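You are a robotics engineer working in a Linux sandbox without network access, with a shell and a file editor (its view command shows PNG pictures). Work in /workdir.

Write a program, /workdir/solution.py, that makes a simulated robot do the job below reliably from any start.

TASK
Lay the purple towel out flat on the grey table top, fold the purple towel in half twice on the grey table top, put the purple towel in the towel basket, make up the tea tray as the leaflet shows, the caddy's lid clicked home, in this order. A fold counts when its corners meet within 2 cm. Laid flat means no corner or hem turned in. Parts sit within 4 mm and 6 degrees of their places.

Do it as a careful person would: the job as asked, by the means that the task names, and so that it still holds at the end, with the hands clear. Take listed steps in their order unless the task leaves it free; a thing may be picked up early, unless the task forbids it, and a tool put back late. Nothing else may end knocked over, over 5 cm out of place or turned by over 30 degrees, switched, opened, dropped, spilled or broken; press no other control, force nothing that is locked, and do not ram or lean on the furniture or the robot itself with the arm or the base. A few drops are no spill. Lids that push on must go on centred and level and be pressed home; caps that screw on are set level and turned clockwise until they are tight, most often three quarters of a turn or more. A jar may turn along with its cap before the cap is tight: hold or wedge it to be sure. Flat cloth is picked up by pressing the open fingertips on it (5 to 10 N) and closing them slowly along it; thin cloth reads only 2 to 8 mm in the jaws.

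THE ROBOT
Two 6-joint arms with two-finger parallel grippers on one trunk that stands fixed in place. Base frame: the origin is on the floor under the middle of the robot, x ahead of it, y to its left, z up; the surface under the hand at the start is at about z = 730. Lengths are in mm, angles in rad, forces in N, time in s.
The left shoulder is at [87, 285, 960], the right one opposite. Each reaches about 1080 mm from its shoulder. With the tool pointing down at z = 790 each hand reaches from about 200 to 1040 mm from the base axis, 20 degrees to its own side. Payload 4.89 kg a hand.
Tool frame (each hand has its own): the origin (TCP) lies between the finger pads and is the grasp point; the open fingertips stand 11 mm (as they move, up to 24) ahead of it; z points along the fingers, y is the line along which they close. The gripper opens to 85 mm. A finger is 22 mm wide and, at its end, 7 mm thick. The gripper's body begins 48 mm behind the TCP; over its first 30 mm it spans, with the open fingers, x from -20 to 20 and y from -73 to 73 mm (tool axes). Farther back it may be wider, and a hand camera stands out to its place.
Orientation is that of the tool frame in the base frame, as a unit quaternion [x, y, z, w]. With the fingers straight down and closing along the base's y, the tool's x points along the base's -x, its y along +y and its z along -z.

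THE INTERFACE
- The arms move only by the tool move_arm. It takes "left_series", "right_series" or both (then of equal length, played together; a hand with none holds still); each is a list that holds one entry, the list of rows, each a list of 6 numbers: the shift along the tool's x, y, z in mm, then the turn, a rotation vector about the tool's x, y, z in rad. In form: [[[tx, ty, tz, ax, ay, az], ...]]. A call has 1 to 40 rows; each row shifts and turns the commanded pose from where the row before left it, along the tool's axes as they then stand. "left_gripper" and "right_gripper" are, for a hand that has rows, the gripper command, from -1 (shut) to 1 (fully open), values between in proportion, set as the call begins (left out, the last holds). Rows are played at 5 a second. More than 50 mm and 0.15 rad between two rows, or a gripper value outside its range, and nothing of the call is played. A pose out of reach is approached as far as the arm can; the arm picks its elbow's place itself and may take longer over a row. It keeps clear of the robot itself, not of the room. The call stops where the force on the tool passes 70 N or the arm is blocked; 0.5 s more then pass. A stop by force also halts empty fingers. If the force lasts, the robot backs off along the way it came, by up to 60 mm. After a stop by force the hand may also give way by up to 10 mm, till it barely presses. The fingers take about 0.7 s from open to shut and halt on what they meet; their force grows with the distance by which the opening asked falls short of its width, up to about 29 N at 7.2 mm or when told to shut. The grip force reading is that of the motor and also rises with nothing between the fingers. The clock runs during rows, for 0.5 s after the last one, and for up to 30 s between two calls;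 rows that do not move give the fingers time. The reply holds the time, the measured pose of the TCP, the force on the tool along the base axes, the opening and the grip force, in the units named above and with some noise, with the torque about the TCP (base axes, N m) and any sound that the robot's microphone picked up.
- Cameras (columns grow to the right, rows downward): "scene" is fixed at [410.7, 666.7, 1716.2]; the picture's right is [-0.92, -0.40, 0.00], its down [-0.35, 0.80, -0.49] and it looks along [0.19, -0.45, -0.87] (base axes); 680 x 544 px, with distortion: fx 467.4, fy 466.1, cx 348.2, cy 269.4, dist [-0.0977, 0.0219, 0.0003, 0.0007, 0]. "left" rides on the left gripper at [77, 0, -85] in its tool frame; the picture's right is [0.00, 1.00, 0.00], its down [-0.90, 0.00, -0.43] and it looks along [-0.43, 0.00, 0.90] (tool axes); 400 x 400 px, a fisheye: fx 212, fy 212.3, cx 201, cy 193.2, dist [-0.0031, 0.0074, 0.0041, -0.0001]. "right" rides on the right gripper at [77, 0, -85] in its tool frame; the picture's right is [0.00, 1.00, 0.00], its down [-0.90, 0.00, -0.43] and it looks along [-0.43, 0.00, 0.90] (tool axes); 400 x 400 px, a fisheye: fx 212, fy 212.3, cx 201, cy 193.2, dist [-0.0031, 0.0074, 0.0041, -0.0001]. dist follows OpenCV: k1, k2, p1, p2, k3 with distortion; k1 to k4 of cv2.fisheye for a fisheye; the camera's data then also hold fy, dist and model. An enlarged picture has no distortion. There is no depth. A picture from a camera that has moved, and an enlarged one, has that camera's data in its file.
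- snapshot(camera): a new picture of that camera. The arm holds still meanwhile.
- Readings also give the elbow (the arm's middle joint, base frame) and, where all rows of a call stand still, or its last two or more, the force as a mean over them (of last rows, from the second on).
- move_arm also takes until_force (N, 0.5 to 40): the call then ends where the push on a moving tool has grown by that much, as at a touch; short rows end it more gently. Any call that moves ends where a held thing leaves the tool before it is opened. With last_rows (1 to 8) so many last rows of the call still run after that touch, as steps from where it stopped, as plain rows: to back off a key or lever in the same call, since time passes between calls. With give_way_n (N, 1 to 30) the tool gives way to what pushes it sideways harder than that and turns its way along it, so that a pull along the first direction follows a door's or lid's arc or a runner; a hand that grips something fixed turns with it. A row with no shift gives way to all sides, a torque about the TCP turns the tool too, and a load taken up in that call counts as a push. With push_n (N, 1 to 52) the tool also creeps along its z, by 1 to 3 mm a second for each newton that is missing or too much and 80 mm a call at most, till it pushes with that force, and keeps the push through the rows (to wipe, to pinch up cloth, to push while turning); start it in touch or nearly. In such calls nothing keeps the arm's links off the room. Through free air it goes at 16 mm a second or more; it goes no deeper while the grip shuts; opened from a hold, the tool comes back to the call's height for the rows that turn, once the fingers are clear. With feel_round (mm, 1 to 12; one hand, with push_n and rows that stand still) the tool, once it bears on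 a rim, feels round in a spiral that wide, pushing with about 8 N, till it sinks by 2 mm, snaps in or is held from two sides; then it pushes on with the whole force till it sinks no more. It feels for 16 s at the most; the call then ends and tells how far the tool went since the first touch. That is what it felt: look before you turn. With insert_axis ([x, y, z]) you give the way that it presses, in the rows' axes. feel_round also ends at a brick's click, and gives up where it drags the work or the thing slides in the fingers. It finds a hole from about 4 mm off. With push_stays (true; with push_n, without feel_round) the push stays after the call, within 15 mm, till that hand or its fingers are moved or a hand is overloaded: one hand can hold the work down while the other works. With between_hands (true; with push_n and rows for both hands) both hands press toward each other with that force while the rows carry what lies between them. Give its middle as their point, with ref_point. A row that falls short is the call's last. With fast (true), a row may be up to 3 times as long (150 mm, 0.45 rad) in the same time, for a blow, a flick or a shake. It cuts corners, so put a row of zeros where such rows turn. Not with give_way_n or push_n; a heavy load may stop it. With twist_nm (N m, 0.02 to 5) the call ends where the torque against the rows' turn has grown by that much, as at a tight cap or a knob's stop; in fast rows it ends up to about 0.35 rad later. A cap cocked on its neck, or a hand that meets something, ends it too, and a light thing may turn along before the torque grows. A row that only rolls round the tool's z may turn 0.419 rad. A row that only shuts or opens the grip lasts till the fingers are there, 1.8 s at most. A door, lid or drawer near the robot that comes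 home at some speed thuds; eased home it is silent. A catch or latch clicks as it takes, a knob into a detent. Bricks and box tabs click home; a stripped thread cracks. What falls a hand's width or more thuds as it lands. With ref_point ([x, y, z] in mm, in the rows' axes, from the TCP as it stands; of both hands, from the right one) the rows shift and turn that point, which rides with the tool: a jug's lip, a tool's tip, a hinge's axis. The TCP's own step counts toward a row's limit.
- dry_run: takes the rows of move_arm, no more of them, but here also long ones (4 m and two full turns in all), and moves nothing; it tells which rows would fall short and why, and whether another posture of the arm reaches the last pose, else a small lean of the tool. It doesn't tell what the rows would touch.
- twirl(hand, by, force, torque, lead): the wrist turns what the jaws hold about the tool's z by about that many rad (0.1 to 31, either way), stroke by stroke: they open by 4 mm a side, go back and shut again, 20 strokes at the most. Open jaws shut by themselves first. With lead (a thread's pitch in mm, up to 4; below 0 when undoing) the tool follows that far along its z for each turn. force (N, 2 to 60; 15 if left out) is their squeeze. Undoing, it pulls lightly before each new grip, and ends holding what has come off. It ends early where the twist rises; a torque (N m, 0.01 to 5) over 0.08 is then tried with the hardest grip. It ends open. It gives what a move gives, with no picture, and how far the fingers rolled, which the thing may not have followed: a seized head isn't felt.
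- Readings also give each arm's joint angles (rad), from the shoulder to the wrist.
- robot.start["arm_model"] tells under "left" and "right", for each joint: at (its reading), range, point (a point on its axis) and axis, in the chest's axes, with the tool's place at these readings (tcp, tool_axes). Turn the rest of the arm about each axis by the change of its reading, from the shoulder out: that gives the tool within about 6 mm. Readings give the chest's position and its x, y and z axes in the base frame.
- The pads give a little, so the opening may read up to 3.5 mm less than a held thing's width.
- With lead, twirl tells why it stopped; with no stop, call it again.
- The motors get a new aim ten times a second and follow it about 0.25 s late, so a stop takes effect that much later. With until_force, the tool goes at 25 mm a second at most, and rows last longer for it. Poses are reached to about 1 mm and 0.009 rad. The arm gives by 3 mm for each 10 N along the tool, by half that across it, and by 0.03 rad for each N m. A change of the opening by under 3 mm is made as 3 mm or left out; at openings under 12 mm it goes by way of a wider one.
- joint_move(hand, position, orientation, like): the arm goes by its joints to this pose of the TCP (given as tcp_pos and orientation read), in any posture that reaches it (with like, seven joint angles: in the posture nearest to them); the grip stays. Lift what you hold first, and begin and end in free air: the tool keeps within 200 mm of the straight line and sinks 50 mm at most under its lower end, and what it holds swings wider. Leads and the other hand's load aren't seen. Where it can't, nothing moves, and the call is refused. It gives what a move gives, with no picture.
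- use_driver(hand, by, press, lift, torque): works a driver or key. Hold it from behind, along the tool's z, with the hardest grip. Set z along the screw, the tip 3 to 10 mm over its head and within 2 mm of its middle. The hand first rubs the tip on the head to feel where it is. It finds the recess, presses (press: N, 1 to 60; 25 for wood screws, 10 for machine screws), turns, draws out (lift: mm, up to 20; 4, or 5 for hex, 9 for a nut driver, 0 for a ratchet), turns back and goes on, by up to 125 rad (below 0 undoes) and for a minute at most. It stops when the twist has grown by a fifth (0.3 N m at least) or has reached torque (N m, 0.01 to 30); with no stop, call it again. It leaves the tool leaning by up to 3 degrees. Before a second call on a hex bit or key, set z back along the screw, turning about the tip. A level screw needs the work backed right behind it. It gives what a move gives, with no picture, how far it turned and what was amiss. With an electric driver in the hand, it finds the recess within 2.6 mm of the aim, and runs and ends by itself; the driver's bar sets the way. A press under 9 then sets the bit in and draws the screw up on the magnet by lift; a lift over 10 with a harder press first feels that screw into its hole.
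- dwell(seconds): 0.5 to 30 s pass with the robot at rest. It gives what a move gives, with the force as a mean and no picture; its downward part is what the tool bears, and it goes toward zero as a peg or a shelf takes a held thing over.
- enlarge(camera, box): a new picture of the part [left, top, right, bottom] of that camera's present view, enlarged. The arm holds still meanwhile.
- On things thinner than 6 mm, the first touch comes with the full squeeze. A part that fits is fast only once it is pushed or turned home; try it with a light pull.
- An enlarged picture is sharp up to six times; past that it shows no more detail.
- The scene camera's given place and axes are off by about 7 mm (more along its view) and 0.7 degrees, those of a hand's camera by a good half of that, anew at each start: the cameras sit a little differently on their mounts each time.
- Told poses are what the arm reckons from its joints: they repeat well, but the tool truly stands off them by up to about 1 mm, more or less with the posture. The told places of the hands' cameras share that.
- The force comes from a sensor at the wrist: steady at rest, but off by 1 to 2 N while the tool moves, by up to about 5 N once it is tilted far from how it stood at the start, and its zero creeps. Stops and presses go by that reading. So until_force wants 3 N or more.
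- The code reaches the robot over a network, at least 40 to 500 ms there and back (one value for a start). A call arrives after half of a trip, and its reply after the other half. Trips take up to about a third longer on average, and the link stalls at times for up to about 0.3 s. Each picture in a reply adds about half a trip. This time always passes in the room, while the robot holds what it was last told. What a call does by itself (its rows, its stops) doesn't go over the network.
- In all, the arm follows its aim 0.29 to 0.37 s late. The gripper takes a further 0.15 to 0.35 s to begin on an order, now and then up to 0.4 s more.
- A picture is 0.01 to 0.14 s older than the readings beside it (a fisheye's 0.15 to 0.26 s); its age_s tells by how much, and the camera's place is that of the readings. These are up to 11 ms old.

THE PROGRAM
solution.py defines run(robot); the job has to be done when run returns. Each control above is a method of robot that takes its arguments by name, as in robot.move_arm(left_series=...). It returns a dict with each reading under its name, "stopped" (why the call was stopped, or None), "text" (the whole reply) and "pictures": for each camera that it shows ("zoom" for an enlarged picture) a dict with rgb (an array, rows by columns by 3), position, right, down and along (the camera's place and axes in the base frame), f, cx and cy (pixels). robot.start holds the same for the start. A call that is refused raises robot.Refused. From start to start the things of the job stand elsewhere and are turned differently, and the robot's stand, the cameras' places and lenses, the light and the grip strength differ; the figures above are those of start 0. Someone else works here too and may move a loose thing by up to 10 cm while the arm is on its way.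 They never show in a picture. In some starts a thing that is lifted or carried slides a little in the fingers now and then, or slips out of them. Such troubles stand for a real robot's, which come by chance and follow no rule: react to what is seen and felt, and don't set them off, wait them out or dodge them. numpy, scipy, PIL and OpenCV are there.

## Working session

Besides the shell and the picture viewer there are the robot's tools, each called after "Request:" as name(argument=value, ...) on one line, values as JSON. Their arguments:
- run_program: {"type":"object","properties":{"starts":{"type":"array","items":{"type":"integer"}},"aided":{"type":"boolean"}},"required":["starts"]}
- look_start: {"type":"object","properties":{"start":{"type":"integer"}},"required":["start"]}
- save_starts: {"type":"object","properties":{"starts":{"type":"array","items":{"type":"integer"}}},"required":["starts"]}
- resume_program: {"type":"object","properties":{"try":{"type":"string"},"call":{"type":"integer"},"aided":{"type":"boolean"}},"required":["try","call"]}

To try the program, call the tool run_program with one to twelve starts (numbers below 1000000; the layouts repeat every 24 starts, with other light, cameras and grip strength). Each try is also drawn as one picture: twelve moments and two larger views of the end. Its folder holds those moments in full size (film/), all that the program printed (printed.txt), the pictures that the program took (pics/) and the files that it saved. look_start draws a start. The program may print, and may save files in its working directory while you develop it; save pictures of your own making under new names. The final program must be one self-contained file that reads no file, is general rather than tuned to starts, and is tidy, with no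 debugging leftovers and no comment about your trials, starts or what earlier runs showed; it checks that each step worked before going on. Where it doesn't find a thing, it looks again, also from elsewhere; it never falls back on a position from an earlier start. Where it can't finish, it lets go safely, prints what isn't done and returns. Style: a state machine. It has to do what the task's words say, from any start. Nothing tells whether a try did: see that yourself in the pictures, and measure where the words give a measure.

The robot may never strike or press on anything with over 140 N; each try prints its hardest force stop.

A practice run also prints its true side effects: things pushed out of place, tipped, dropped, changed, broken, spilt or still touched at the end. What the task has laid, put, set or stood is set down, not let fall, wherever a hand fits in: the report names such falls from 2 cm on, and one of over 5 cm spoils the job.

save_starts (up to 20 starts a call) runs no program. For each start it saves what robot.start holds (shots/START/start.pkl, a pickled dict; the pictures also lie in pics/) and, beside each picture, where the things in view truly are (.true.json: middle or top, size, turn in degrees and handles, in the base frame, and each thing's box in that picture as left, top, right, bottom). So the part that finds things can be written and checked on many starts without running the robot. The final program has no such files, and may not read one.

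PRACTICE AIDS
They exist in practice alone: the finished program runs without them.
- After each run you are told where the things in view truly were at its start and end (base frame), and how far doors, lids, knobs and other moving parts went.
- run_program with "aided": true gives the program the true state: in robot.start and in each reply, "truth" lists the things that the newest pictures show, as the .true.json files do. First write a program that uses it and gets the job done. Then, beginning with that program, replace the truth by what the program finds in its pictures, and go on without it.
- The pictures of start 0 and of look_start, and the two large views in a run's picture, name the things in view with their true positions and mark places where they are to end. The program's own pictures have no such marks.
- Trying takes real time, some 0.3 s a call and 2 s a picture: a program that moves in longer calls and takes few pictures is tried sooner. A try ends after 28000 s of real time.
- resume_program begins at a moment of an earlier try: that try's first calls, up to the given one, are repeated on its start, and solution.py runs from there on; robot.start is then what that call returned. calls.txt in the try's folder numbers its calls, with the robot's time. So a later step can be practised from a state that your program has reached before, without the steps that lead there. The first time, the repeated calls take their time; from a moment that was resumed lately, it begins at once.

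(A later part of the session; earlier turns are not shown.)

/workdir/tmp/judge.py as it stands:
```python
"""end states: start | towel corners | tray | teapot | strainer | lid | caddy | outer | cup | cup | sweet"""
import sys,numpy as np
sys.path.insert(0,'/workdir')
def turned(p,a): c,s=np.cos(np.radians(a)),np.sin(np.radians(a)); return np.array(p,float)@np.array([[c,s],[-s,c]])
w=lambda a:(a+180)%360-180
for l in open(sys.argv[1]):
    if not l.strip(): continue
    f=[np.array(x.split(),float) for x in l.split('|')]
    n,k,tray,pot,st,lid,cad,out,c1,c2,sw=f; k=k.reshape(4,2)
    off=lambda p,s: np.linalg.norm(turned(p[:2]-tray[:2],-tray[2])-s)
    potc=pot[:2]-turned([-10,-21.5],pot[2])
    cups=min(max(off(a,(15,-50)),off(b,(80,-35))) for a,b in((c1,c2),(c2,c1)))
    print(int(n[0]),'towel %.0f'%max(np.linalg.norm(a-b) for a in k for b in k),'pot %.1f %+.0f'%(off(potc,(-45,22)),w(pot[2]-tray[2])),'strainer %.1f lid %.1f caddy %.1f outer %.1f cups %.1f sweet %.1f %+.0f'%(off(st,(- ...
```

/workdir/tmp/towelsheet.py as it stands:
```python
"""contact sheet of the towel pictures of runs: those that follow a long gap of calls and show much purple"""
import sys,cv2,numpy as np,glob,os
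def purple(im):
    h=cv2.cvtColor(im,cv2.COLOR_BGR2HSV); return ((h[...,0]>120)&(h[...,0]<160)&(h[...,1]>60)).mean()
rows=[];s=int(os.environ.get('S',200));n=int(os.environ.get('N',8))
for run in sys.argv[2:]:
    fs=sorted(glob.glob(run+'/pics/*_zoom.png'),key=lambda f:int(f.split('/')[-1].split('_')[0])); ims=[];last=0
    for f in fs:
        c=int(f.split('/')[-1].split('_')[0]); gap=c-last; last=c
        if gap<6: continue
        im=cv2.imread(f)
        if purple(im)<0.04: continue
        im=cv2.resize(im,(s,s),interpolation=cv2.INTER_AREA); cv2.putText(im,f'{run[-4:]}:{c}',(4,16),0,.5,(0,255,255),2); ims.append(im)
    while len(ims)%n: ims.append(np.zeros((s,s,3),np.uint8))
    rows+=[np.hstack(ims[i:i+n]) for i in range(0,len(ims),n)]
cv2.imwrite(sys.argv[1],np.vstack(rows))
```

Request:
run_program(starts=[2436,2437,2438,2439,2440,2441,2442,2443,2444,2445], aided=false)

```text
start 2436: the program ran to its end; ended at 923 s after 361 calls; force stops 0; side effects: none; picture: runs/092_start2436/film.png
truly, at the start (base frame, mm): purple towel middle [625.0, 20.0, 750.0], its own corners [[524.0, 44.0, 734.0], [593.0, -53.0, 733.0], [632.0, -109.0, 737.0], [709.0, 156.0, 739.0]], 34% lying open; grey table top top [858.0, -30.0, 730.0], turned -90.0 degrees; chaki basket top [779.0, -388.0, 734.0], turned -93.0 degrees; lacquer tea tray middle [600.0, 270.0, 740.0], turned -94.0 degrees; clay teapot middle [902.0, 382.0, 762.0], turned -170.0 degrees; tea strainer middle [782.0, 182.0, 749.0], turned 176.0 degrees; clay teapot lid middle [903.0, 159.0, 744.0], turned -88.0 degrees; copper caddy middle [553.0, -242.0, 762.0], turned -40.0 degrees; inner caddy lid middle [604.0, -373.0, 739.0], turned -38.0 degrees; celadon cup middle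 [856.0, 14.0, 758.0], turned 114.0 degrees; celadon cup middle [901.0, -127.0, 758.0], turned 179.0 degrees; wrapped sweet middle [758.0, -218.0, 738.0], turned -4.0 degrees; outer caddy lid middle [585.0, -529.0, 745.0], turned 78.0 degrees; towel basket middle [779.0, -388.0, 744.0], turned -93.0 degrees
truly, at the end (base frame, mm): purple towel middle [589.0, -72.0, 736.0], its own corners [[514.0, -233.0, 733.0], [517.0, -225.0, 746.0], [516.0, 86.0, 743.0], [513.0, 84.0, 733.0]], 51% lying open; grey table top top [858.0, -30.0, 730.0], turned -90.0 degrees; chaki basket top [779.0, -388.0, 734.0], turned -93.0 degrees; lacquer tea tray middle [600.0, 270.0, 740.0], turned -94.0 degrees; clay teapot middle [902.0, 382.0, 762.0], turned -170.0 degrees; tea strainer middle [782.0, 182.0, 749.0], turned 176.0 degrees; clay teapot lid middle [903.0, 159.0, 744.0], turned -88.0 degrees; copper caddy middle [767.0, 318.0, 762.0], turned 10.0 degrees; inner caddy lid middle [604.0, -373.0, 739.0], turned -38.0 degrees; celadon cup middle [847.0, 259.0, 758.0], turned 124.0 degrees; celadon cup middle [927.0, -44.0, 758.0], turned 179.0 degrees; wrapped sweet middle [826.0, 538.0, 738.0], turned -2.0 degrees; outer caddy lid middle [585.0, -529.0, 745.0], turned 78.0 degrees
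Giving up: out of time at 'fold_second'.
Not done: the towel, teapot, strainer, teapot lid, caddy, inner lid, outer lid, cup, cup, sweet.

start 2437: the program ran to its end; ended at 837 s after 416 calls; force stops 0; side effects: none; picture: runs/092_start2437/film.png
truly, at the start (base frame, mm): purple towel middle [667.0, 43.0, 750.0], its own corners [[571.0, 95.0, 733.0], [622.0, -22.0, 733.0], [641.0, -74.0, 735.0], [786.0, 151.0, 739.0]], 33% lying open; grey table top top [858.0, -30.0, 730.0], turned -90.0 degrees; chaki basket top [757.0, -280.0, 734.0], turned -173.0 degrees; lacquer tea tray middle [610.0, 300.0, 740.0], turned -100.0 degrees; clay teapot middle [928.0, 424.0, 762.0], turned -177.0 degrees; tea strainer middle [784.0, 221.0, 749.0], turned 95.0 degrees; clay teapot lid middle [903.0, 271.0, 744.0], turned -76.0 degrees; copper caddy middle [568.0, -224.0, 762.0], turned 77.0 degrees; inner caddy lid middle [588.0, -421.0, 739.0], turned -154.0 degrees; celadon cup middle [894.0, 0.0, 758.0], turned -154.0 degrees; celadon cup middle [872.0, 127.0, 758.0], turned -162.0 degrees; wrapped sweet middle [852.0, -96.0, 738.0], turned 122.0 degrees; outer caddy lid middle [703.0, -507.0, 745.0], turned -84.0 degrees; towel basket middle [757.0, -280.0, 744.0], turned -173.0 degrees
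truly, at the end (base frame, mm): purple towel middle [758.0, -281.0, 746.0], its own corners [[685.0, -365.0, 737.0], [685.0, -362.0, 752.0], [691.0, -361.0, 757.0], [696.0, -351.0, 737.0]], 26% lying open; grey table top top [858.0, -30.0, 730.0], turned -90.0 degrees; chaki basket top [757.0, -280.0, 734.0], turned -173.0 degrees; lacquer tea tray middle [610.0, 302.0, 740.0], turned -99.0 degrees; clay teapot middle [620.0, 358.0, 770.0], turned -101.0 degrees; tea strainer middle [639.0, 344.0, 781.0], turned 126.0 degrees; clay teapot lid middle [638.0, 344.0, 807.0], turned -76.0 degrees; copper caddy middle [642.0, 231.0, 770.0], turned 116.0 degrees; inner caddy lid middle [642.0, 232.0, 805.0], turned -174.0 degrees; celadon cup middle [558.0, 296.0, 766.0], turned -117.0 degrees; celadon cup middle [563.0, 229.0, 766.0], turned 170.0 degrees; wrapped sweet middle [561.0, 372.0, 746.0], turned -99.0 degrees; outer caddy lid middle [642.0, 231.0, 804.0], turned -107.0 degrees
The job is done.

start 2438: the program ran to its end; ended at 1018 s after 476 calls; force stops 0; side effects: none; picture: runs/092_start2438/film.png
truly, at the start (base frame, mm): purple towel middle [680.0, 20.0, 749.0], its own corners [[588.0, 66.0, 733.0], [633.0, -39.0, 733.0], [658.0, -102.0, 738.0], [801.0, 130.0, 738.0]], 34% lying open; grey table top top [858.0, 20.0, 730.0], turned -90.0 degrees; chaki basket top [732.0, -281.0, 734.0], turned -94.0 degrees; lacquer tea tray middle [647.0, 299.0, 740.0], turned -86.0 degrees; clay teapot middle [944.0, 431.0, 762.0], turned -94.0 degrees; tea strainer middle [902.0, 167.0, 749.0], turned 145.0 degrees; clay teapot lid middle [855.0, 299.0, 744.0], turned 172.0 degrees; copper caddy middle [566.0, -146.0, 762.0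], turned 71.0 degrees; inner caddy lid middle [540.0, -314.0, 739.0], turned -115.0 degrees; celadon cup middle [806.0, 211.0, 758.0], turned -98.0 degrees; celadon cup middle [841.0, -89.0, 758.0], turned -130.0 degrees; wrapped sweet middle [896.0, 46.0, 738.0], turned -79.0 degrees; outer caddy lid middle [559.0, -481.0, 745.0], turned -51.0 degrees; towel basket middle [732.0, -281.0, 744.0], turned -94.0 degrees
truly, at the end (base frame, mm): purple towel middle [738.0, -281.0, 746.0], its own corners [[652.0, -340.0, 741.0], [648.0, -339.0, 748.0], [659.0, -348.0, 761.0], [658.0, -352.0, 737.0]], 26% lying open; grey table top top [858.0, 20.0, 730.0], turned -90.0 degrees; chaki basket top [732.0, -281.0, 734.0], turned -94.0 degrees; lacquer tea tray middle [645.0, 297.0, 740.0], turned -85.0 degrees; clay teapot middle [641.0, 353.0, 770.0], turned -86.0 degrees; tea strainer middle [663.0, 343.0, 781.0], turned -163.0 degrees; clay teapot lid middle [662.0, 343.0, 807.0], turned 172.0 degrees; copper caddy middle [691.0, 234.0, 770.0], turned 93.0 degrees; celadon cup middle [596.0, 278.0, 766.0], turned -59.0 degrees; celadon cup middle [616.0, 214.0, 766.0], turned -131.0 degrees; wrapped sweet middle [579.0, 353.0, 746.0], turned -86.0 degrees; outer caddy lid middle [691.0, 234.0, 804.0], turned 3.0 degrees
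The job is done.

start 2439: the program ran to its end; ended at 1082 s after 490 calls; force stops 0; side effects: none; picture: runs/092_start2439/film.png
truly, at the start (base frame, mm): purple towel middle [630.0, -30.0, 749.0], its own corners [[538.0, 16.0, 733.0], [583.0, -89.0, 733.0], [608.0, -152.0, 738.0], [751.0, 80.0, 738.0]], 34% lying open; grey table top top [808.0, -30.0, 730.0], turned -90.0 degrees; chaki basket top [734.0, -364.0, 734.0], turned -86.0 degrees; lacquer tea tray middle [559.0, 310.0, 740.0], turned -99.0 degrees; clay teapot middle [817.0, 458.0, 762.0], turned -179.0 degrees; tea strainer middle [835.0, 76.0, 749.0], turned 29.0 degrees; clay teapot lid middle [963.0, 244.0, 744.0], turned 16.0 degrees; copper caddy middle [452.0, -132.0, 762.0], turned -86.0 degrees; inner caddy lid middle [554.0, -203.0, 739.0], turned 149.0 degrees; celadon cup middle [612.0, 122.0, 758.0], turned 31.0 degrees; celadon cup middle [790.0, 244.0, 758.0], turned 21.0 degrees; wrapped sweet middle [664.0, -198.0, 738.0], turned -19.0 degrees; outer caddy lid middle [563.0, -485.0, 745.0], turned -133.0 degrees; towel basket middle [734.0, -364.0, 744.0], turned -86.0 degrees
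truly, at the end (base frame, mm): purple towel middle [742.0, -363.0, 746.0], its own corners [[670.0, -440.0, 739.0], [663.0, -440.0, 750.0], [672.0, -442.0, 758.0], [681.0, -441.0, 737.0]], 26% lying open; grey table top top [808.0, -30.0, 730.0], turned -90.0 degrees; chaki basket top [734.0, -364.0, 734.0], turned -86.0 degrees; lacquer tea tray middle [558.0, 310.0, 740.0], turned -99.0 degrees; clay teapot middle [566.0, 364.0, 770.0], turned -99.0 degrees; tea strainer middle [586.0, 351.0, 781.0], turned 70.0 degrees; clay teapot lid middle [586.0, 351.0, 807.0], turned 25.0 degrees; copper caddy middle [590.0, 238.0, 770.0], turned -47.0 degrees; inner caddy lid middle [590.0, 237.0, 805.0], turned -170.0 degrees; celadon cup middle [506.0, 302.0, 766.0], turned 80.0 degrees; celadon cup middle [511.0, 236.0, 766.0], turned -19.0 degrees; wrapped sweet middle [509.0, 382.0, 746.0], turned -99.0 degrees; outer caddy lid middle [590.0, 238.0, 804.0], turned -93.0 degrees
Trouble in 'make_room': the caddy is not where it was.
Planning anew: the outer lid does not go into its place.
The job is done.

start 2440: the program ran to its end; ended at 1432 s after 625 calls; force stops 0; side effects: none; picture: runs/092_start2440/film.png
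truly, at the start (base frame, mm): purple towel middle [730.0, 70.0, 749.0], its own corners [[638.0, 116.0, 733.0], [683.0, 11.0, 733.0], [708.0, -52.0, 738.0], [851.0, 180.0, 738.0]], 34% lying open; grey table top top [908.0, 70.0, 730.0], turned -90.0 degrees; chaki basket top [832.0, -266.0, 734.0], turned 176.0 degrees; lacquer tea tray middle [694.0, 457.0, 740.0], turned -103.0 degrees; clay teapot middle [991.0, 541.0, 762.0], turned 178.0 degrees; tea strainer middle [912.0, 262.0, 749.0], turned -177.0 degrees; clay teapot lid middle [1065.0, 277.0, 744.0], turned -20.0 degrees; copper caddy middle [659.0, -288.0, 762.0], turned -125.0 degrees; inner caddy lid middle [588.0, 97.0, 739.0], turned -56.0 degrees; celadon cup middle [906.0, 115.0, 758.0], turned -178.0 degrees; celadon cup middle [813.0, 251.0, 758.0], turned 174.0 degrees; wrapped sweet middle [954.0, 16.0, 738.0], turned -71.0 degrees; outer caddy lid middle [657.0, -427.0, 745.0], turned 70.0 degrees; towel basket middle [832.0, -266.0, 744.0], turned 176.0 degrees
truly, at the end (base frame, mm): purple towel middle [834.0, -248.0, 746.0], its own corners [[747.0, -314.0, 737.0], [742.0, -312.0, 744.0], [753.0, -301.0, 761.0], [754.0, -299.0, 737.0]], 25% lying open; grey table top top [908.0, 70.0, 730.0], turned -90.0 degrees; chaki basket top [829.0, -275.0, 734.0], turned 174.0 degrees; lacquer tea tray middle [726.0, 480.0, 740.0], turned -76.0 degrees; clay teapot middle [713.0, 532.0, 770.0], turned -71.0 degrees; tea strainer middle [736.0, 528.0, 781.0], turned -129.0 degrees; clay teapot lid middle [737.0, 528.0, 807.0], turned 68.0 degrees; copper caddy middle [783.0, 426.0, 770.0], turned -43.0 degrees; inner caddy lid middle [784.0, 427.0, 805.0], turned 7.0 degrees; celadon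 cup middle [711.0, 394.0, 766.0], turned -94.0 degrees; celadon cup middle [681.0, 454.0, 766.0], turned -138.0 degrees; wrapped sweet middle [654.0, 525.0, 746.0], turned -74.0 degrees; outer caddy lid middle [783.0, 426.0, 804.0], turned 145.0 degrees
Trouble in 'assemble': the strainer is not properly between the fingers.
Trouble in 'assemble': stopped in row 11 (left hand): the held thing left the tool; the commanded pose is now the measured one.
Trouble in 'assemble': stopped in row 8 (left hand): the held thing left the tool; the commanded pose is now the measured one.
Trouble in 'assemble': the sweet is not in its place.
Trouble in 'assemble': the sweet is not properly between the fingers.
Trouble in 'assemble': stopped in row 2 (left hand): the held thing left the tool; the commanded pose is now the measured one.
Giving up: out of time at 'survey'.
Not done: sweet.

start 2441: the program ran to its end; ended at 1307 s after 520 calls; force stops 0; side effects: none; picture: runs/092_start2441/film.png
truly, at the start (base frame, mm): purple towel middle [683.0, 85.0, 750.0], its own corners [[591.0, 130.0, 734.0], [637.0, 24.0, 733.0], [657.0, -40.0, 735.0], [801.0, 196.0, 737.0]], 35% lying open; grey table top top [858.0, 70.0, 730.0], turned -90.0 degrees; chaki basket top [756.0, -315.0, 734.0], turned -68.0 degrees; lacquer tea tray middle [611.0, 453.0, 740.0], turned 100.0 degrees; clay teapot middle [924.0, 448.0, 762.0], turned -174.0 degrees; tea strainer middle [935.0, -36.0, 749.0], turned -124.0 degrees; clay teapot lid middle [881.0, 242.0, 744.0], turned 150.0 degrees; copper caddy middle [567.0, -113.0, 762.0], turned -172.0 degrees; inner caddy lid middle [816.0, -57.0, 739.0], turned 71.0 degrees; celadon cup middle [782.0, 365.0, 758.0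], turned 133.0 degrees; celadon cup middle [675.0, 196.0, 758.0], turned 58.0 degrees; wrapped sweet middle [920.0, 155.0, 738.0], turned -9.0 degrees; outer caddy lid middle [543.0, -296.0, 745.0], turned -83.0 degrees; towel basket middle [756.0, -315.0, 744.0], turned -68.0 degrees
truly, at the end (base frame, mm): purple towel middle [754.0, -319.0, 746.0], its own corners [[654.0, -272.0, 737.0], [657.0, -275.0, 750.0], [657.0, -280.0, 757.0], [669.0, -281.0, 737.0]], 26% lying open; grey table top top [858.0, 70.0, 730.0], turned -90.0 degrees; chaki basket top [756.0, -315.0, 734.0], turned -68.0 degrees; lacquer tea tray middle [613.0, 451.0, 740.0], turned 100.0 degrees; clay teapot middle [622.0, 396.0, 770.0], turned 99.0 degrees; tea strainer middle [598.0, 402.0, 781.0], turned -120.0 degrees; clay teapot lid middle [598.0, 403.0, 807.0], turned 168.0 degrees; copper caddy middle [561.0, 509.0, 770.0], turned -123.0 degrees; inner caddy lid middle [561.0, 508.0, 805.0], turned 119.0 degrees; celadon cup middle [633.0, 536.0, 766.0], turned 117.0 degrees; celadon cup middle [660.0, 475.0, 766.0], turned -165.0 degrees; wrapped sweet middle [682.0, 400.0, 746.0], turned 100.0 degrees; outer caddy lid middle [561.0, 509.0, 804.0], turned -8.0 degrees
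Trouble in 'make_room': the teapot lid is not properly between the fingers.
Trouble in 'assemble': stopped in row 11 (right hand): the held thing left the tool; the commanded pose is now the measured one.
Trouble in 'assemble': stopped in row 8 (left hand): the held thing left the tool; the commanded pose is now the measured one.
Giving up: out of time at 'assemble'.
The job is done.

start 2442: the program ran to its end; ended at 806 s after 396 calls; force stops 0; side effects: none; picture: runs/092_start2442/film.png
truly, at the start (base frame, mm): purple towel middle [635.0, 7.0, 750.0], its own corners [[542.0, 54.0, 733.0], [580.0, -61.0, 733.0], [611.0, -112.0, 737.0], [753.0, 111.0, 738.0]], 30% lying open; grey table top top [808.0, -30.0, 730.0], turned -90.0 degrees; chaki basket top [807.0, -325.0, 734.0], turned 110.0 degrees; lacquer tea tray middle [561.0, 337.0, 740.0], turned -92.0 degrees; clay teapot middle [841.0, 436.0, 762.0], turned -118.0 degrees; tea strainer middle [736.0, 225.0, 749.0], turned 24.0 degrees; clay teapot lid middle [932.0, 240.0, 744.0], turned -100.0 degrees; copper caddy middle [610.0, -447.0, 762.0], turned -4.0 degrees; inner caddy lid middle [611.0, -555.0, 739.0], turned 28.0 degrees; celadon cup middle [852.0, 114.0, 758.0], turned -69.0 degrees; celadon cup middle [878.0, -118.0, 758.0], turned 14.0 degrees; wrapped sweet middle [858.0, 15.0, 738.0], turned 174.0 degrees; outer caddy lid middle [526.0, -185.0, 745.0], turned 109.0 degrees; towel basket middle [807.0, -325.0, 744.0], turned 110.0 degrees
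truly, at the end (base frame, mm): purple towel middle [804.0, -334.0, 746.0], its own corners [[716.0, -276.0, 738.0], [714.0, -274.0, 745.0], [714.0, -282.0, 762.0], [720.0, -286.0, 737.0]], 26% lying open; grey table top top [808.0, -30.0, 730.0], turned -90.0 degrees; chaki basket top [807.0, -325.0, 734.0], turned 110.0 degrees; lacquer tea tray middle [560.0, 337.0, 740.0], turned -92.0 degrees; clay teapot middle [562.0, 392.0, 770.0], turned -93.0 degrees; tea strainer middle [583.0, 380.0, 781.0], turned 56.0 degrees; clay teapot lid middle [583.0, 380.0, 807.0], turned -90.0 degrees; copper caddy middle [599.0, 270.0, 770.0], turned -13.0 degrees; celadon cup middle [510.0, 324.0, 766.0], turned -19.0 degrees; celadon cup middle [521.0, 258.0, 766.0], turned 55.0 degrees; wrapped sweet middle [502.0, 402.0, 746.0], turned -92.0 degrees; outer caddy lid middle [599.0, 270.0, 804.0], turned 150.0 degrees
The job is done.

start 2443: the program ran to its end; ended at 1184 s after 489 calls; force stops 0; side effects: none; picture: runs/092_start2443/film.png
truly, at the start (base frame, mm): purple towel middle [734.0, 128.0, 750.0], its own corners [[633.0, 157.0, 733.0], [696.0, 59.0, 733.0], [738.0, -3.0, 733.0], [831.0, 257.0, 738.0]], 37% lying open; grey table top top [908.0, 70.0, 730.0], turned -90.0 degrees; chaki basket top [807.0, -300.0, 734.0], turned -64.0 degrees; lacquer tea tray middle [684.0, 488.0, 740.0], turned 86.0 degrees; clay teapot middle [968.0, 476.0, 762.0], turned -114.0 degrees; tea strainer middle [859.0, 313.0, 749.0], turned -28.0 degrees; clay teapot lid middle [956.0, 302.0, 744.0], turned -11.0 degrees; copper caddy middle [555.0, -107.0, 762.0], turned 114.0 degrees; inner caddy lid middle [660.0, -81.0, 739.0], turned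 -42.0 degrees; celadon cup middle [918.0, -48.0, 758.0], turned 13.0 degrees; celadon cup middle [910.0, 158.0, 758.0], turned -70.0 degrees; wrapped sweet middle [826.0, -54.0, 738.0], turned 38.0 degrees; outer caddy lid middle [602.0, -312.0, 745.0], turned 128.0 degrees
truly, at the end (base frame, mm): purple towel middle [805.0, -304.0, 746.0], its own corners [[703.0, -266.0, 737.0], [705.0, -261.0, 746.0], [707.0, -269.0, 759.0], [717.0, -263.0, 737.0]], 27% lying open; grey table top top [908.0, 70.0, 730.0], turned -90.0 degrees; chaki basket top [807.0, -300.0, 734.0], turned -64.0 degrees; lacquer tea tray middle [687.0, 488.0, 740.0], turned 87.0 degrees; clay teapot middle [684.0, 434.0, 770.0], turned 89.0 degrees; tea strainer middle [662.0, 444.0, 781.0], turned -10.0 degrees; clay teapot lid middle [661.0, 445.0, 807.0], turned -2.0 degrees; copper caddy middle [649.0, 556.0, 770.0], turned 173.0 degrees; inner caddy lid middle [650.0, 556.0, 805.0], turned 7.0 degrees; celadon cup middle [726.0, 565.0, 766.0], turned 103.0 degrees; celadon cup middle [738.0, 500.0, 766.0], turned -31.0 degrees; wrapped sweet middle [742.0, 423.0, 746.0], turned 87.0 degrees; outer caddy lid middle [649.0, 556.0, 804.0], turned -162.0 degrees
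Trouble in 'make_room': the inner lid is not properly between the fingers.
The job is done.

start 2444: the program ran to its end; ended at 873 s after 431 calls; force stops 0; side effects: none; picture: runs/092_start2444/film.png
truly, at the start (base frame, mm): purple towel middle [667.0, 140.0, 750.0], its own corners [[571.0, 178.0, 734.0], [628.0, 77.0, 733.0], [641.0, 22.0, 737.0], [775.0, 261.0, 738.0]], 33% lying open; grey table top top [858.0, 70.0, 730.0], turned -90.0 degrees; chaki basket top [754.0, -297.0, 734.0], turned -87.0 degrees; lacquer tea tray middle [599.0, 419.0, 740.0], turned -97.0 degrees; clay teapot middle [865.0, 537.0, 762.0], turned 54.0 degrees; tea strainer middle [905.0, 348.0, 749.0], turned 17.0 degrees; clay teapot lid middle [946.0, 204.0, 744.0], turned -127.0 degrees; copper caddy middle [534.0, 32.0, 762.0], turned -106.0 degrees; inner caddy lid middle [539.0, -306.0, 739.0], turned -121.0 degrees; celadon cup middle [996.0, 338.0, 758.0], turned 179.0 degrees; celadon cup middle [850.0, -119.0, 758.0], turned 93.0 degrees; wrapped sweet middle [856.0, 108.0, 738.0], turned -73.0 degrees; outer caddy lid middle [650.0, -465.0, 745.0], turned 102.0 degrees; towel basket middle [754.0, -297.0, 744.0], turned -87.0 degrees
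truly, at the end (base frame, mm): purple towel middle [759.0, -296.0, 746.0], its own corners [[685.0, -375.0, 737.0], [680.0, -370.0, 743.0], [683.0, -367.0, 758.0], [700.0, -371.0, 737.0]], 26% lying open; grey table top top [858.0, 70.0, 730.0], turned -90.0 degrees; chaki basket top [754.0, -297.0, 734.0], turned -87.0 degrees; lacquer tea tray middle [598.0, 419.0, 740.0], turned -97.0 degrees; clay teapot middle [604.0, 472.0, 770.0], turned -93.0 degrees; tea strainer middle [625.0, 462.0, 781.0], turned 27.0 degrees; clay teapot lid middle [625.0, 462.0, 807.0], turned -107.0 degrees; copper caddy middle [633.0, 349.0, 770.0], turned -88.0 degrees; inner caddy lid middle [634.0, 349.0, 805.0], turned -72.0 degrees; celadon cup middle [554.0, 344.0, 766.0], turned 139.0 degrees; celadon cup middle [547.0, 410.0, 766.0], turned 153.0 degrees; wrapped sweet middle [546.0, 487.0, 746.0], turned -96.0 degrees; outer caddy lid middle [633.0, 349.0, 804.0], turned -148.0 degrees
The job is done.

start 2445: the program ran to its end; ended at 1099 s after 527 calls; force stops 0; side effects: none; picture: runs/092_start2445/film.png
truly, at the start (base frame, mm): purple towel middle [676.0, 28.0, 748.0], its own corners [[593.0, 69.0, 733.0], [619.0, -22.0, 733.0], [629.0, -77.0, 735.0], [806.0, 113.0, 737.0]], 35% lying open; grey table top top [858.0, 20.0, 730.0], turned -90.0 degrees; chaki basket top [829.0, -357.0, 734.0], turned 19.0 degrees; lacquer tea tray middle [683.0, 387.0, 740.0], turned 84.0 degrees; clay teapot middle [873.0, 443.0, 762.0], turned 14.0 degrees; tea strainer middle [930.0, 99.0, 749.0], turned 135.0 degrees; clay teapot lid middle [830.0, 187.0, 744.0], turned -67.0 degrees; copper caddy middle [546.0, 11.0, 762.0], turned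 92.0 degrees; inner caddy lid middle [575.0, -184.0, 739.0], turned -60.0 degrees; celadon cup middle [921.0, -136.0, 758.0], turned -60.0 degrees; celadon cup middle [607.0, 136.0, 758.0], turned 16.0 degrees; wrapped sweet middle [702.0, -166.0, 738.0], turned -95.0 degrees; outer caddy lid middle [635.0, -451.0, 745.0], turned 146.0 degrees; towel basket middle [829.0, -357.0, 744.0], turned 19.0 degrees
truly, at the end (base frame, mm): purple towel middle [829.0, -363.0, 746.0], its own corners [[737.0, -302.0, 737.0], [738.0, -300.0, 745.0], [753.0, -299.0, 759.0], [749.0, -313.0, 737.0]], 26% lying open; grey table top top [858.0, 20.0, 730.0], turned -90.0 degrees; chaki basket top [829.0, -357.0, 734.0], turned 19.0 degrees; lacquer tea tray middle [685.0, 386.0, 740.0], turned 85.0 degrees; clay teapot middle [680.0, 332.0, 770.0], turned 87.0 degrees; tea strainer middle [658.0, 344.0, 781.0], turned 177.0 degrees; clay teapot lid middle [659.0, 343.0, 807.0], turned -67.0 degrees; copper caddy middle [649.0, 454.0, 770.0], turned 130.0 degrees; inner caddy lid middle [649.0, 454.0, 805.0], turned -3.0 degrees; celadon cup middle [727.0, 462.0, 766.0], turned -73.0 degrees; celadon cup middle [736.0, 396.0, 766.0], turned 102.0 degrees; wrapped sweet middle [740.0, 318.0, 746.0], turned 85.0 degrees; outer caddy lid middle [649.0, 454.0, 804.0], turned -134.0 degrees
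Trouble in 'assemble': stopped in row 2 (left hand): the held thing left the tool; the commanded pose is now the measured one.
Trouble in 'assemble': stopped in row 39 (left hand): the held thing left the tool; the commanded pose is now the measured one.
The job is done.
```

```bash
cd /workdir; cp bak/solution_092.py solution.py; python3 -c "import solution"; grep -c "time.time" solution.py
```

```text
0
```

```bash
cd /workdir; cat > tmp/e092.txt <<'E'
2437|685 -365 685 -362 691 -361 696 -351|610 302 -99|620 358 -101|639 344|638 344|642 231|642 231|558 296|563 229|561 372 -99
2438|652 -340 648 -339 659 -348 658 -352|645 297 -85|641 353 -86|663 343|662 343|691 234|691 234|596 278|616 214|579 353 -86
2439|670 -440 663 -440 672 -442 681 -441|558 310 -99|566 364 -99|586 351|586 351|590 238|590 238|506 302|511 236|509 382 -99
2440|747 -314 742 -312 753 -301 754 -299|726 480 -76|713 532 -71|736 528|737 528|783 426|783 426|711 394|681 454|654 525 -74
2441|654 -272 657 -275 657 -280 669 -281|613 451 100|622 396 99|598 402|598 403|561 509|561 509|633 536|660 475|682 400 100
2442|716 -276 714 -274 714 -282 720 -286|560 337 -92|562 392 -93|583 380|583 380|599 270|599 270|510 324|521 258|502 402 -92
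2443|703 -266 705 -261 707 -269 717 -263|687 488 87|684 434 89|662 444|661 445|649 556|649 556|726 565|738 500|742 423 87
2444|685 -375 680 -370 683 -367 700 -371|598 419 -97|604 472 -93|625 462|625 462|633 349|633 349|554 344|547 410|546 487 -96
2445|737 -302 738 -300 753 -299 749 -313|685 386 85|680 332 87|658 344|659 343|649 454|649 454|727 462|736 396|740 318 85
E
python3 tmp/judge.py tmp/e092.txt; cmp solution.py bak/solution_092.py && echo clean; grep -nE "open\(|truth|NOTE|import time" solution.py | head -3; S=170 N=11 timeout 25 python3 tmp/towelsheet.py tmp/ts092.png runs/092_start24{36,37,38,39,40,41,42,43,44,45}
```

```text
2437 towel 18 pot 1.2 -2 strainer 1.0 lid 1.3 caddy 1.1 outer 1.1 cups 1.0 sweet 0.8 +0
2438 towel 16 pot 0.8 -1 strainer 0.7 lid 1.2 caddy 1.8 outer 1.8 cups 1.1 sweet 1.0 -1
2439 towel 18 pot 1.1 +0 strainer 0.8 lid 0.8 caddy 0.9 outer 0.9 cups 1.0 sweet 1.5 +0
2440 towel 18 pot 0.6 +5 strainer 1.1 lid 1.1 caddy 0.3 outer 0.3 cups 0.7 sweet 1.4 +2
2441 towel 17 pot 0.4 -1 strainer 1.4 lid 1.2 caddy 0.9 outer 0.9 cups 0.7 sweet 0.9 +0
2442 towel 13 pot 0.7 -1 strainer 1.3 lid 1.3 caddy 0.8 outer 0.8 cups 1.3 sweet 1.0 +0
2443 towel 14 pot 0.2 +2 strainer 0.7 lid 1.9 caddy 0.5 outer 0.5 cups 1.1 sweet 1.7 +0
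2444 towel 20 pot 0.4 +4 strainer 1.1 lid 1.1 caddy 1.5 outer 1.5 cups 0.5 sweet 0.9 +1
2445 towel 17 pot 0.1 +2 strainer 1.5 lid 0.2 caddy 1.4 outer 1.4 cups 0.7 sweet 1.2 +0
clean
```

View /workdir/tmp/ts092.png

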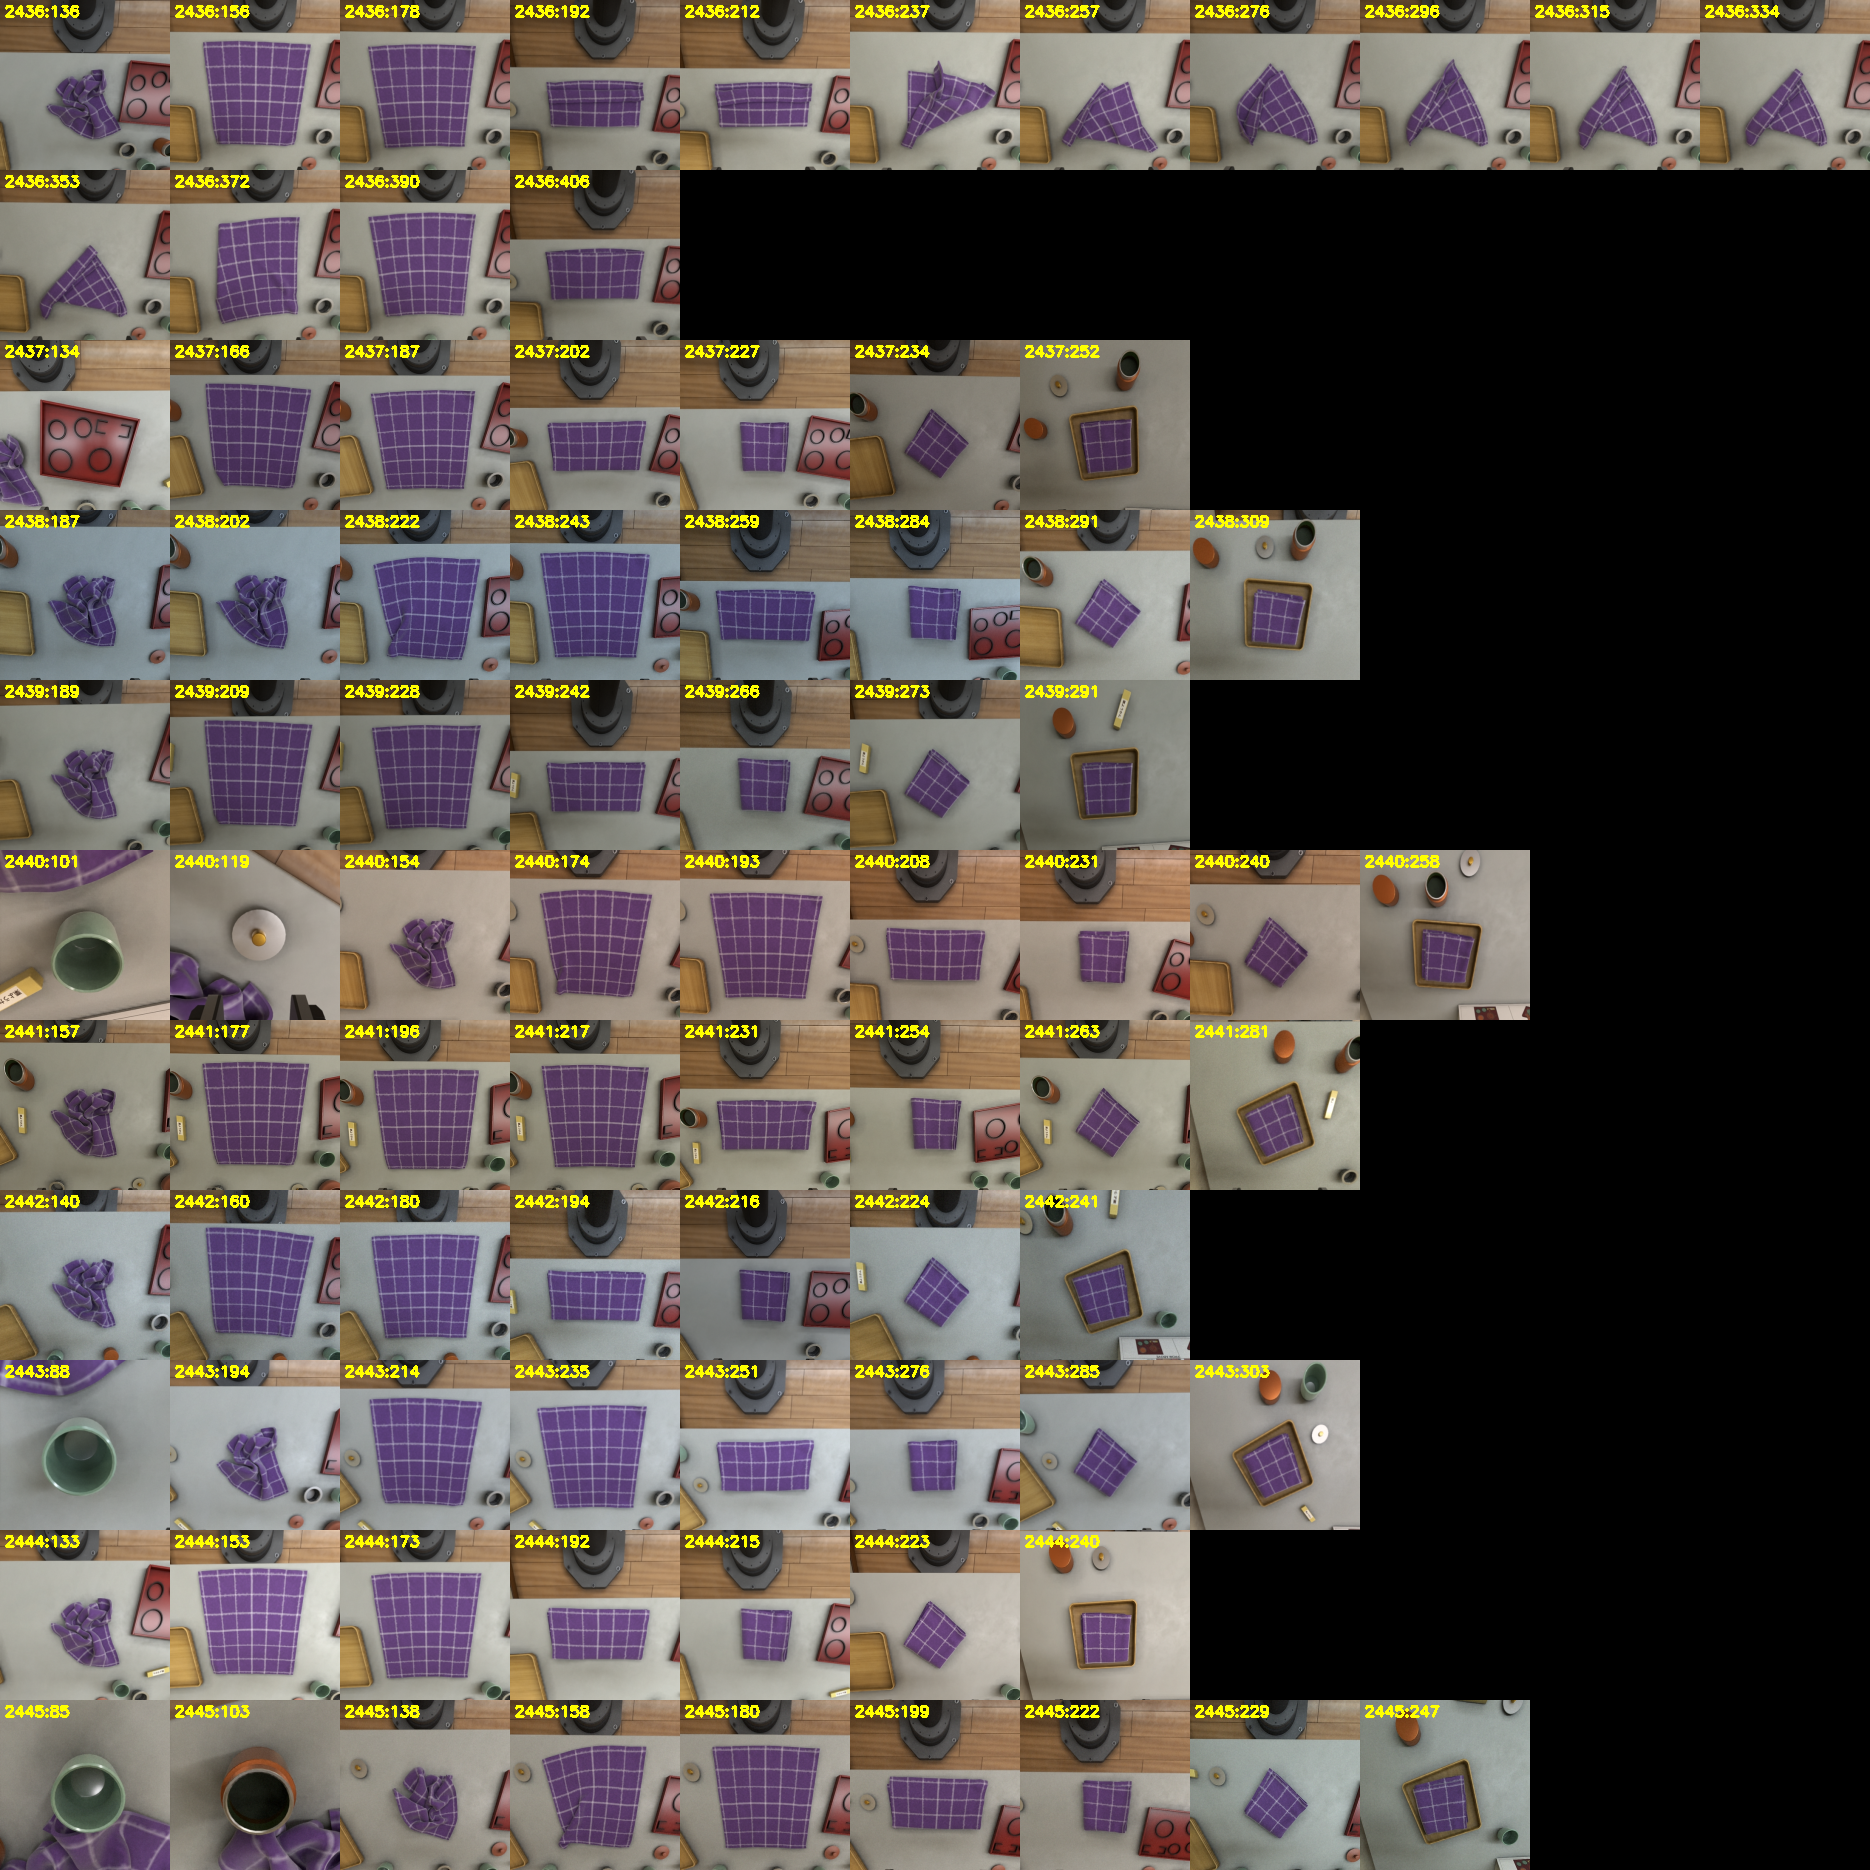

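View /workdir/runs/092_start2440/film.png

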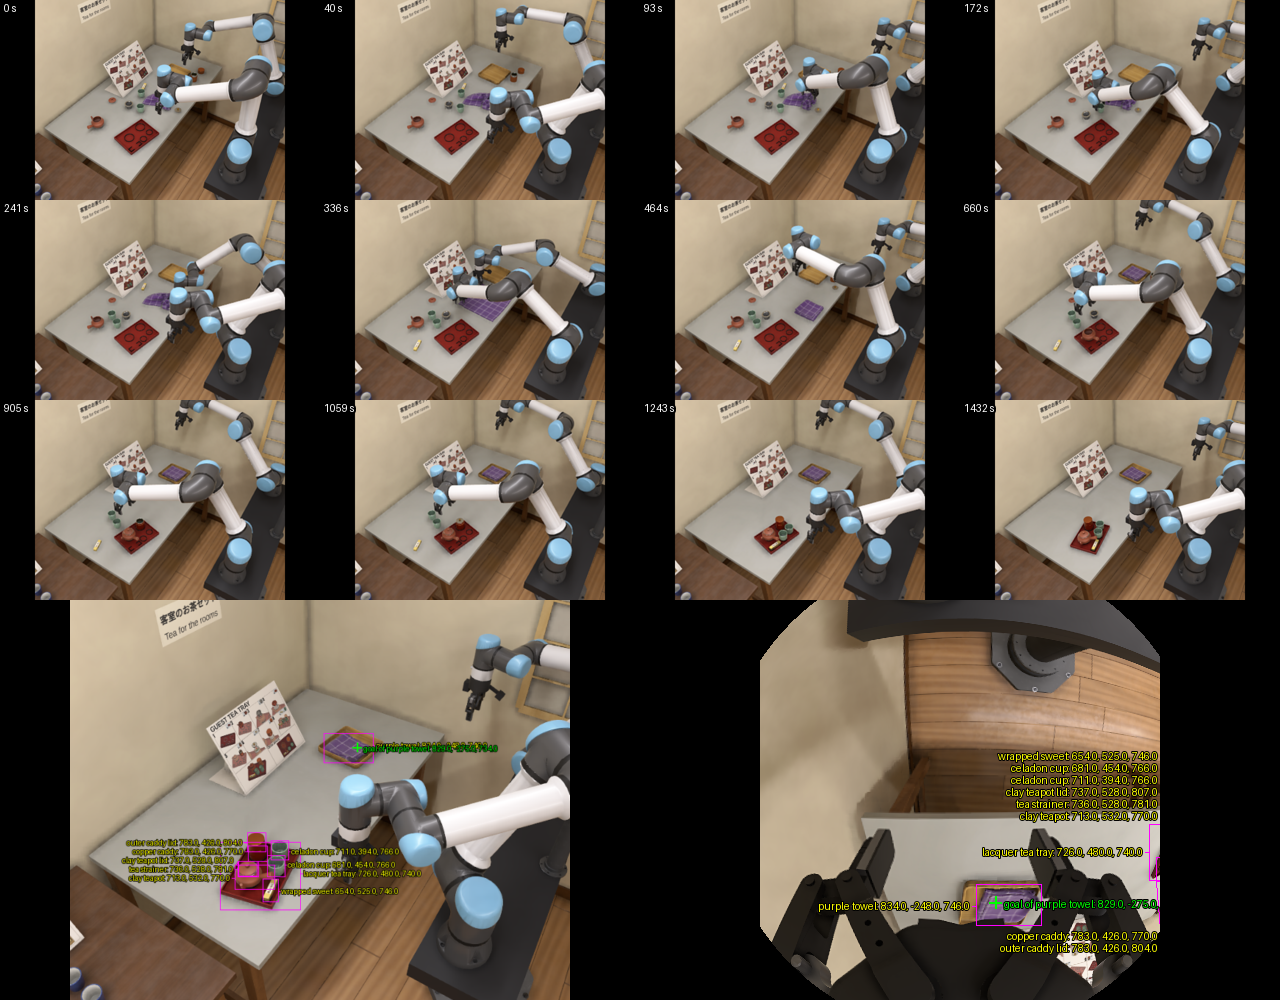

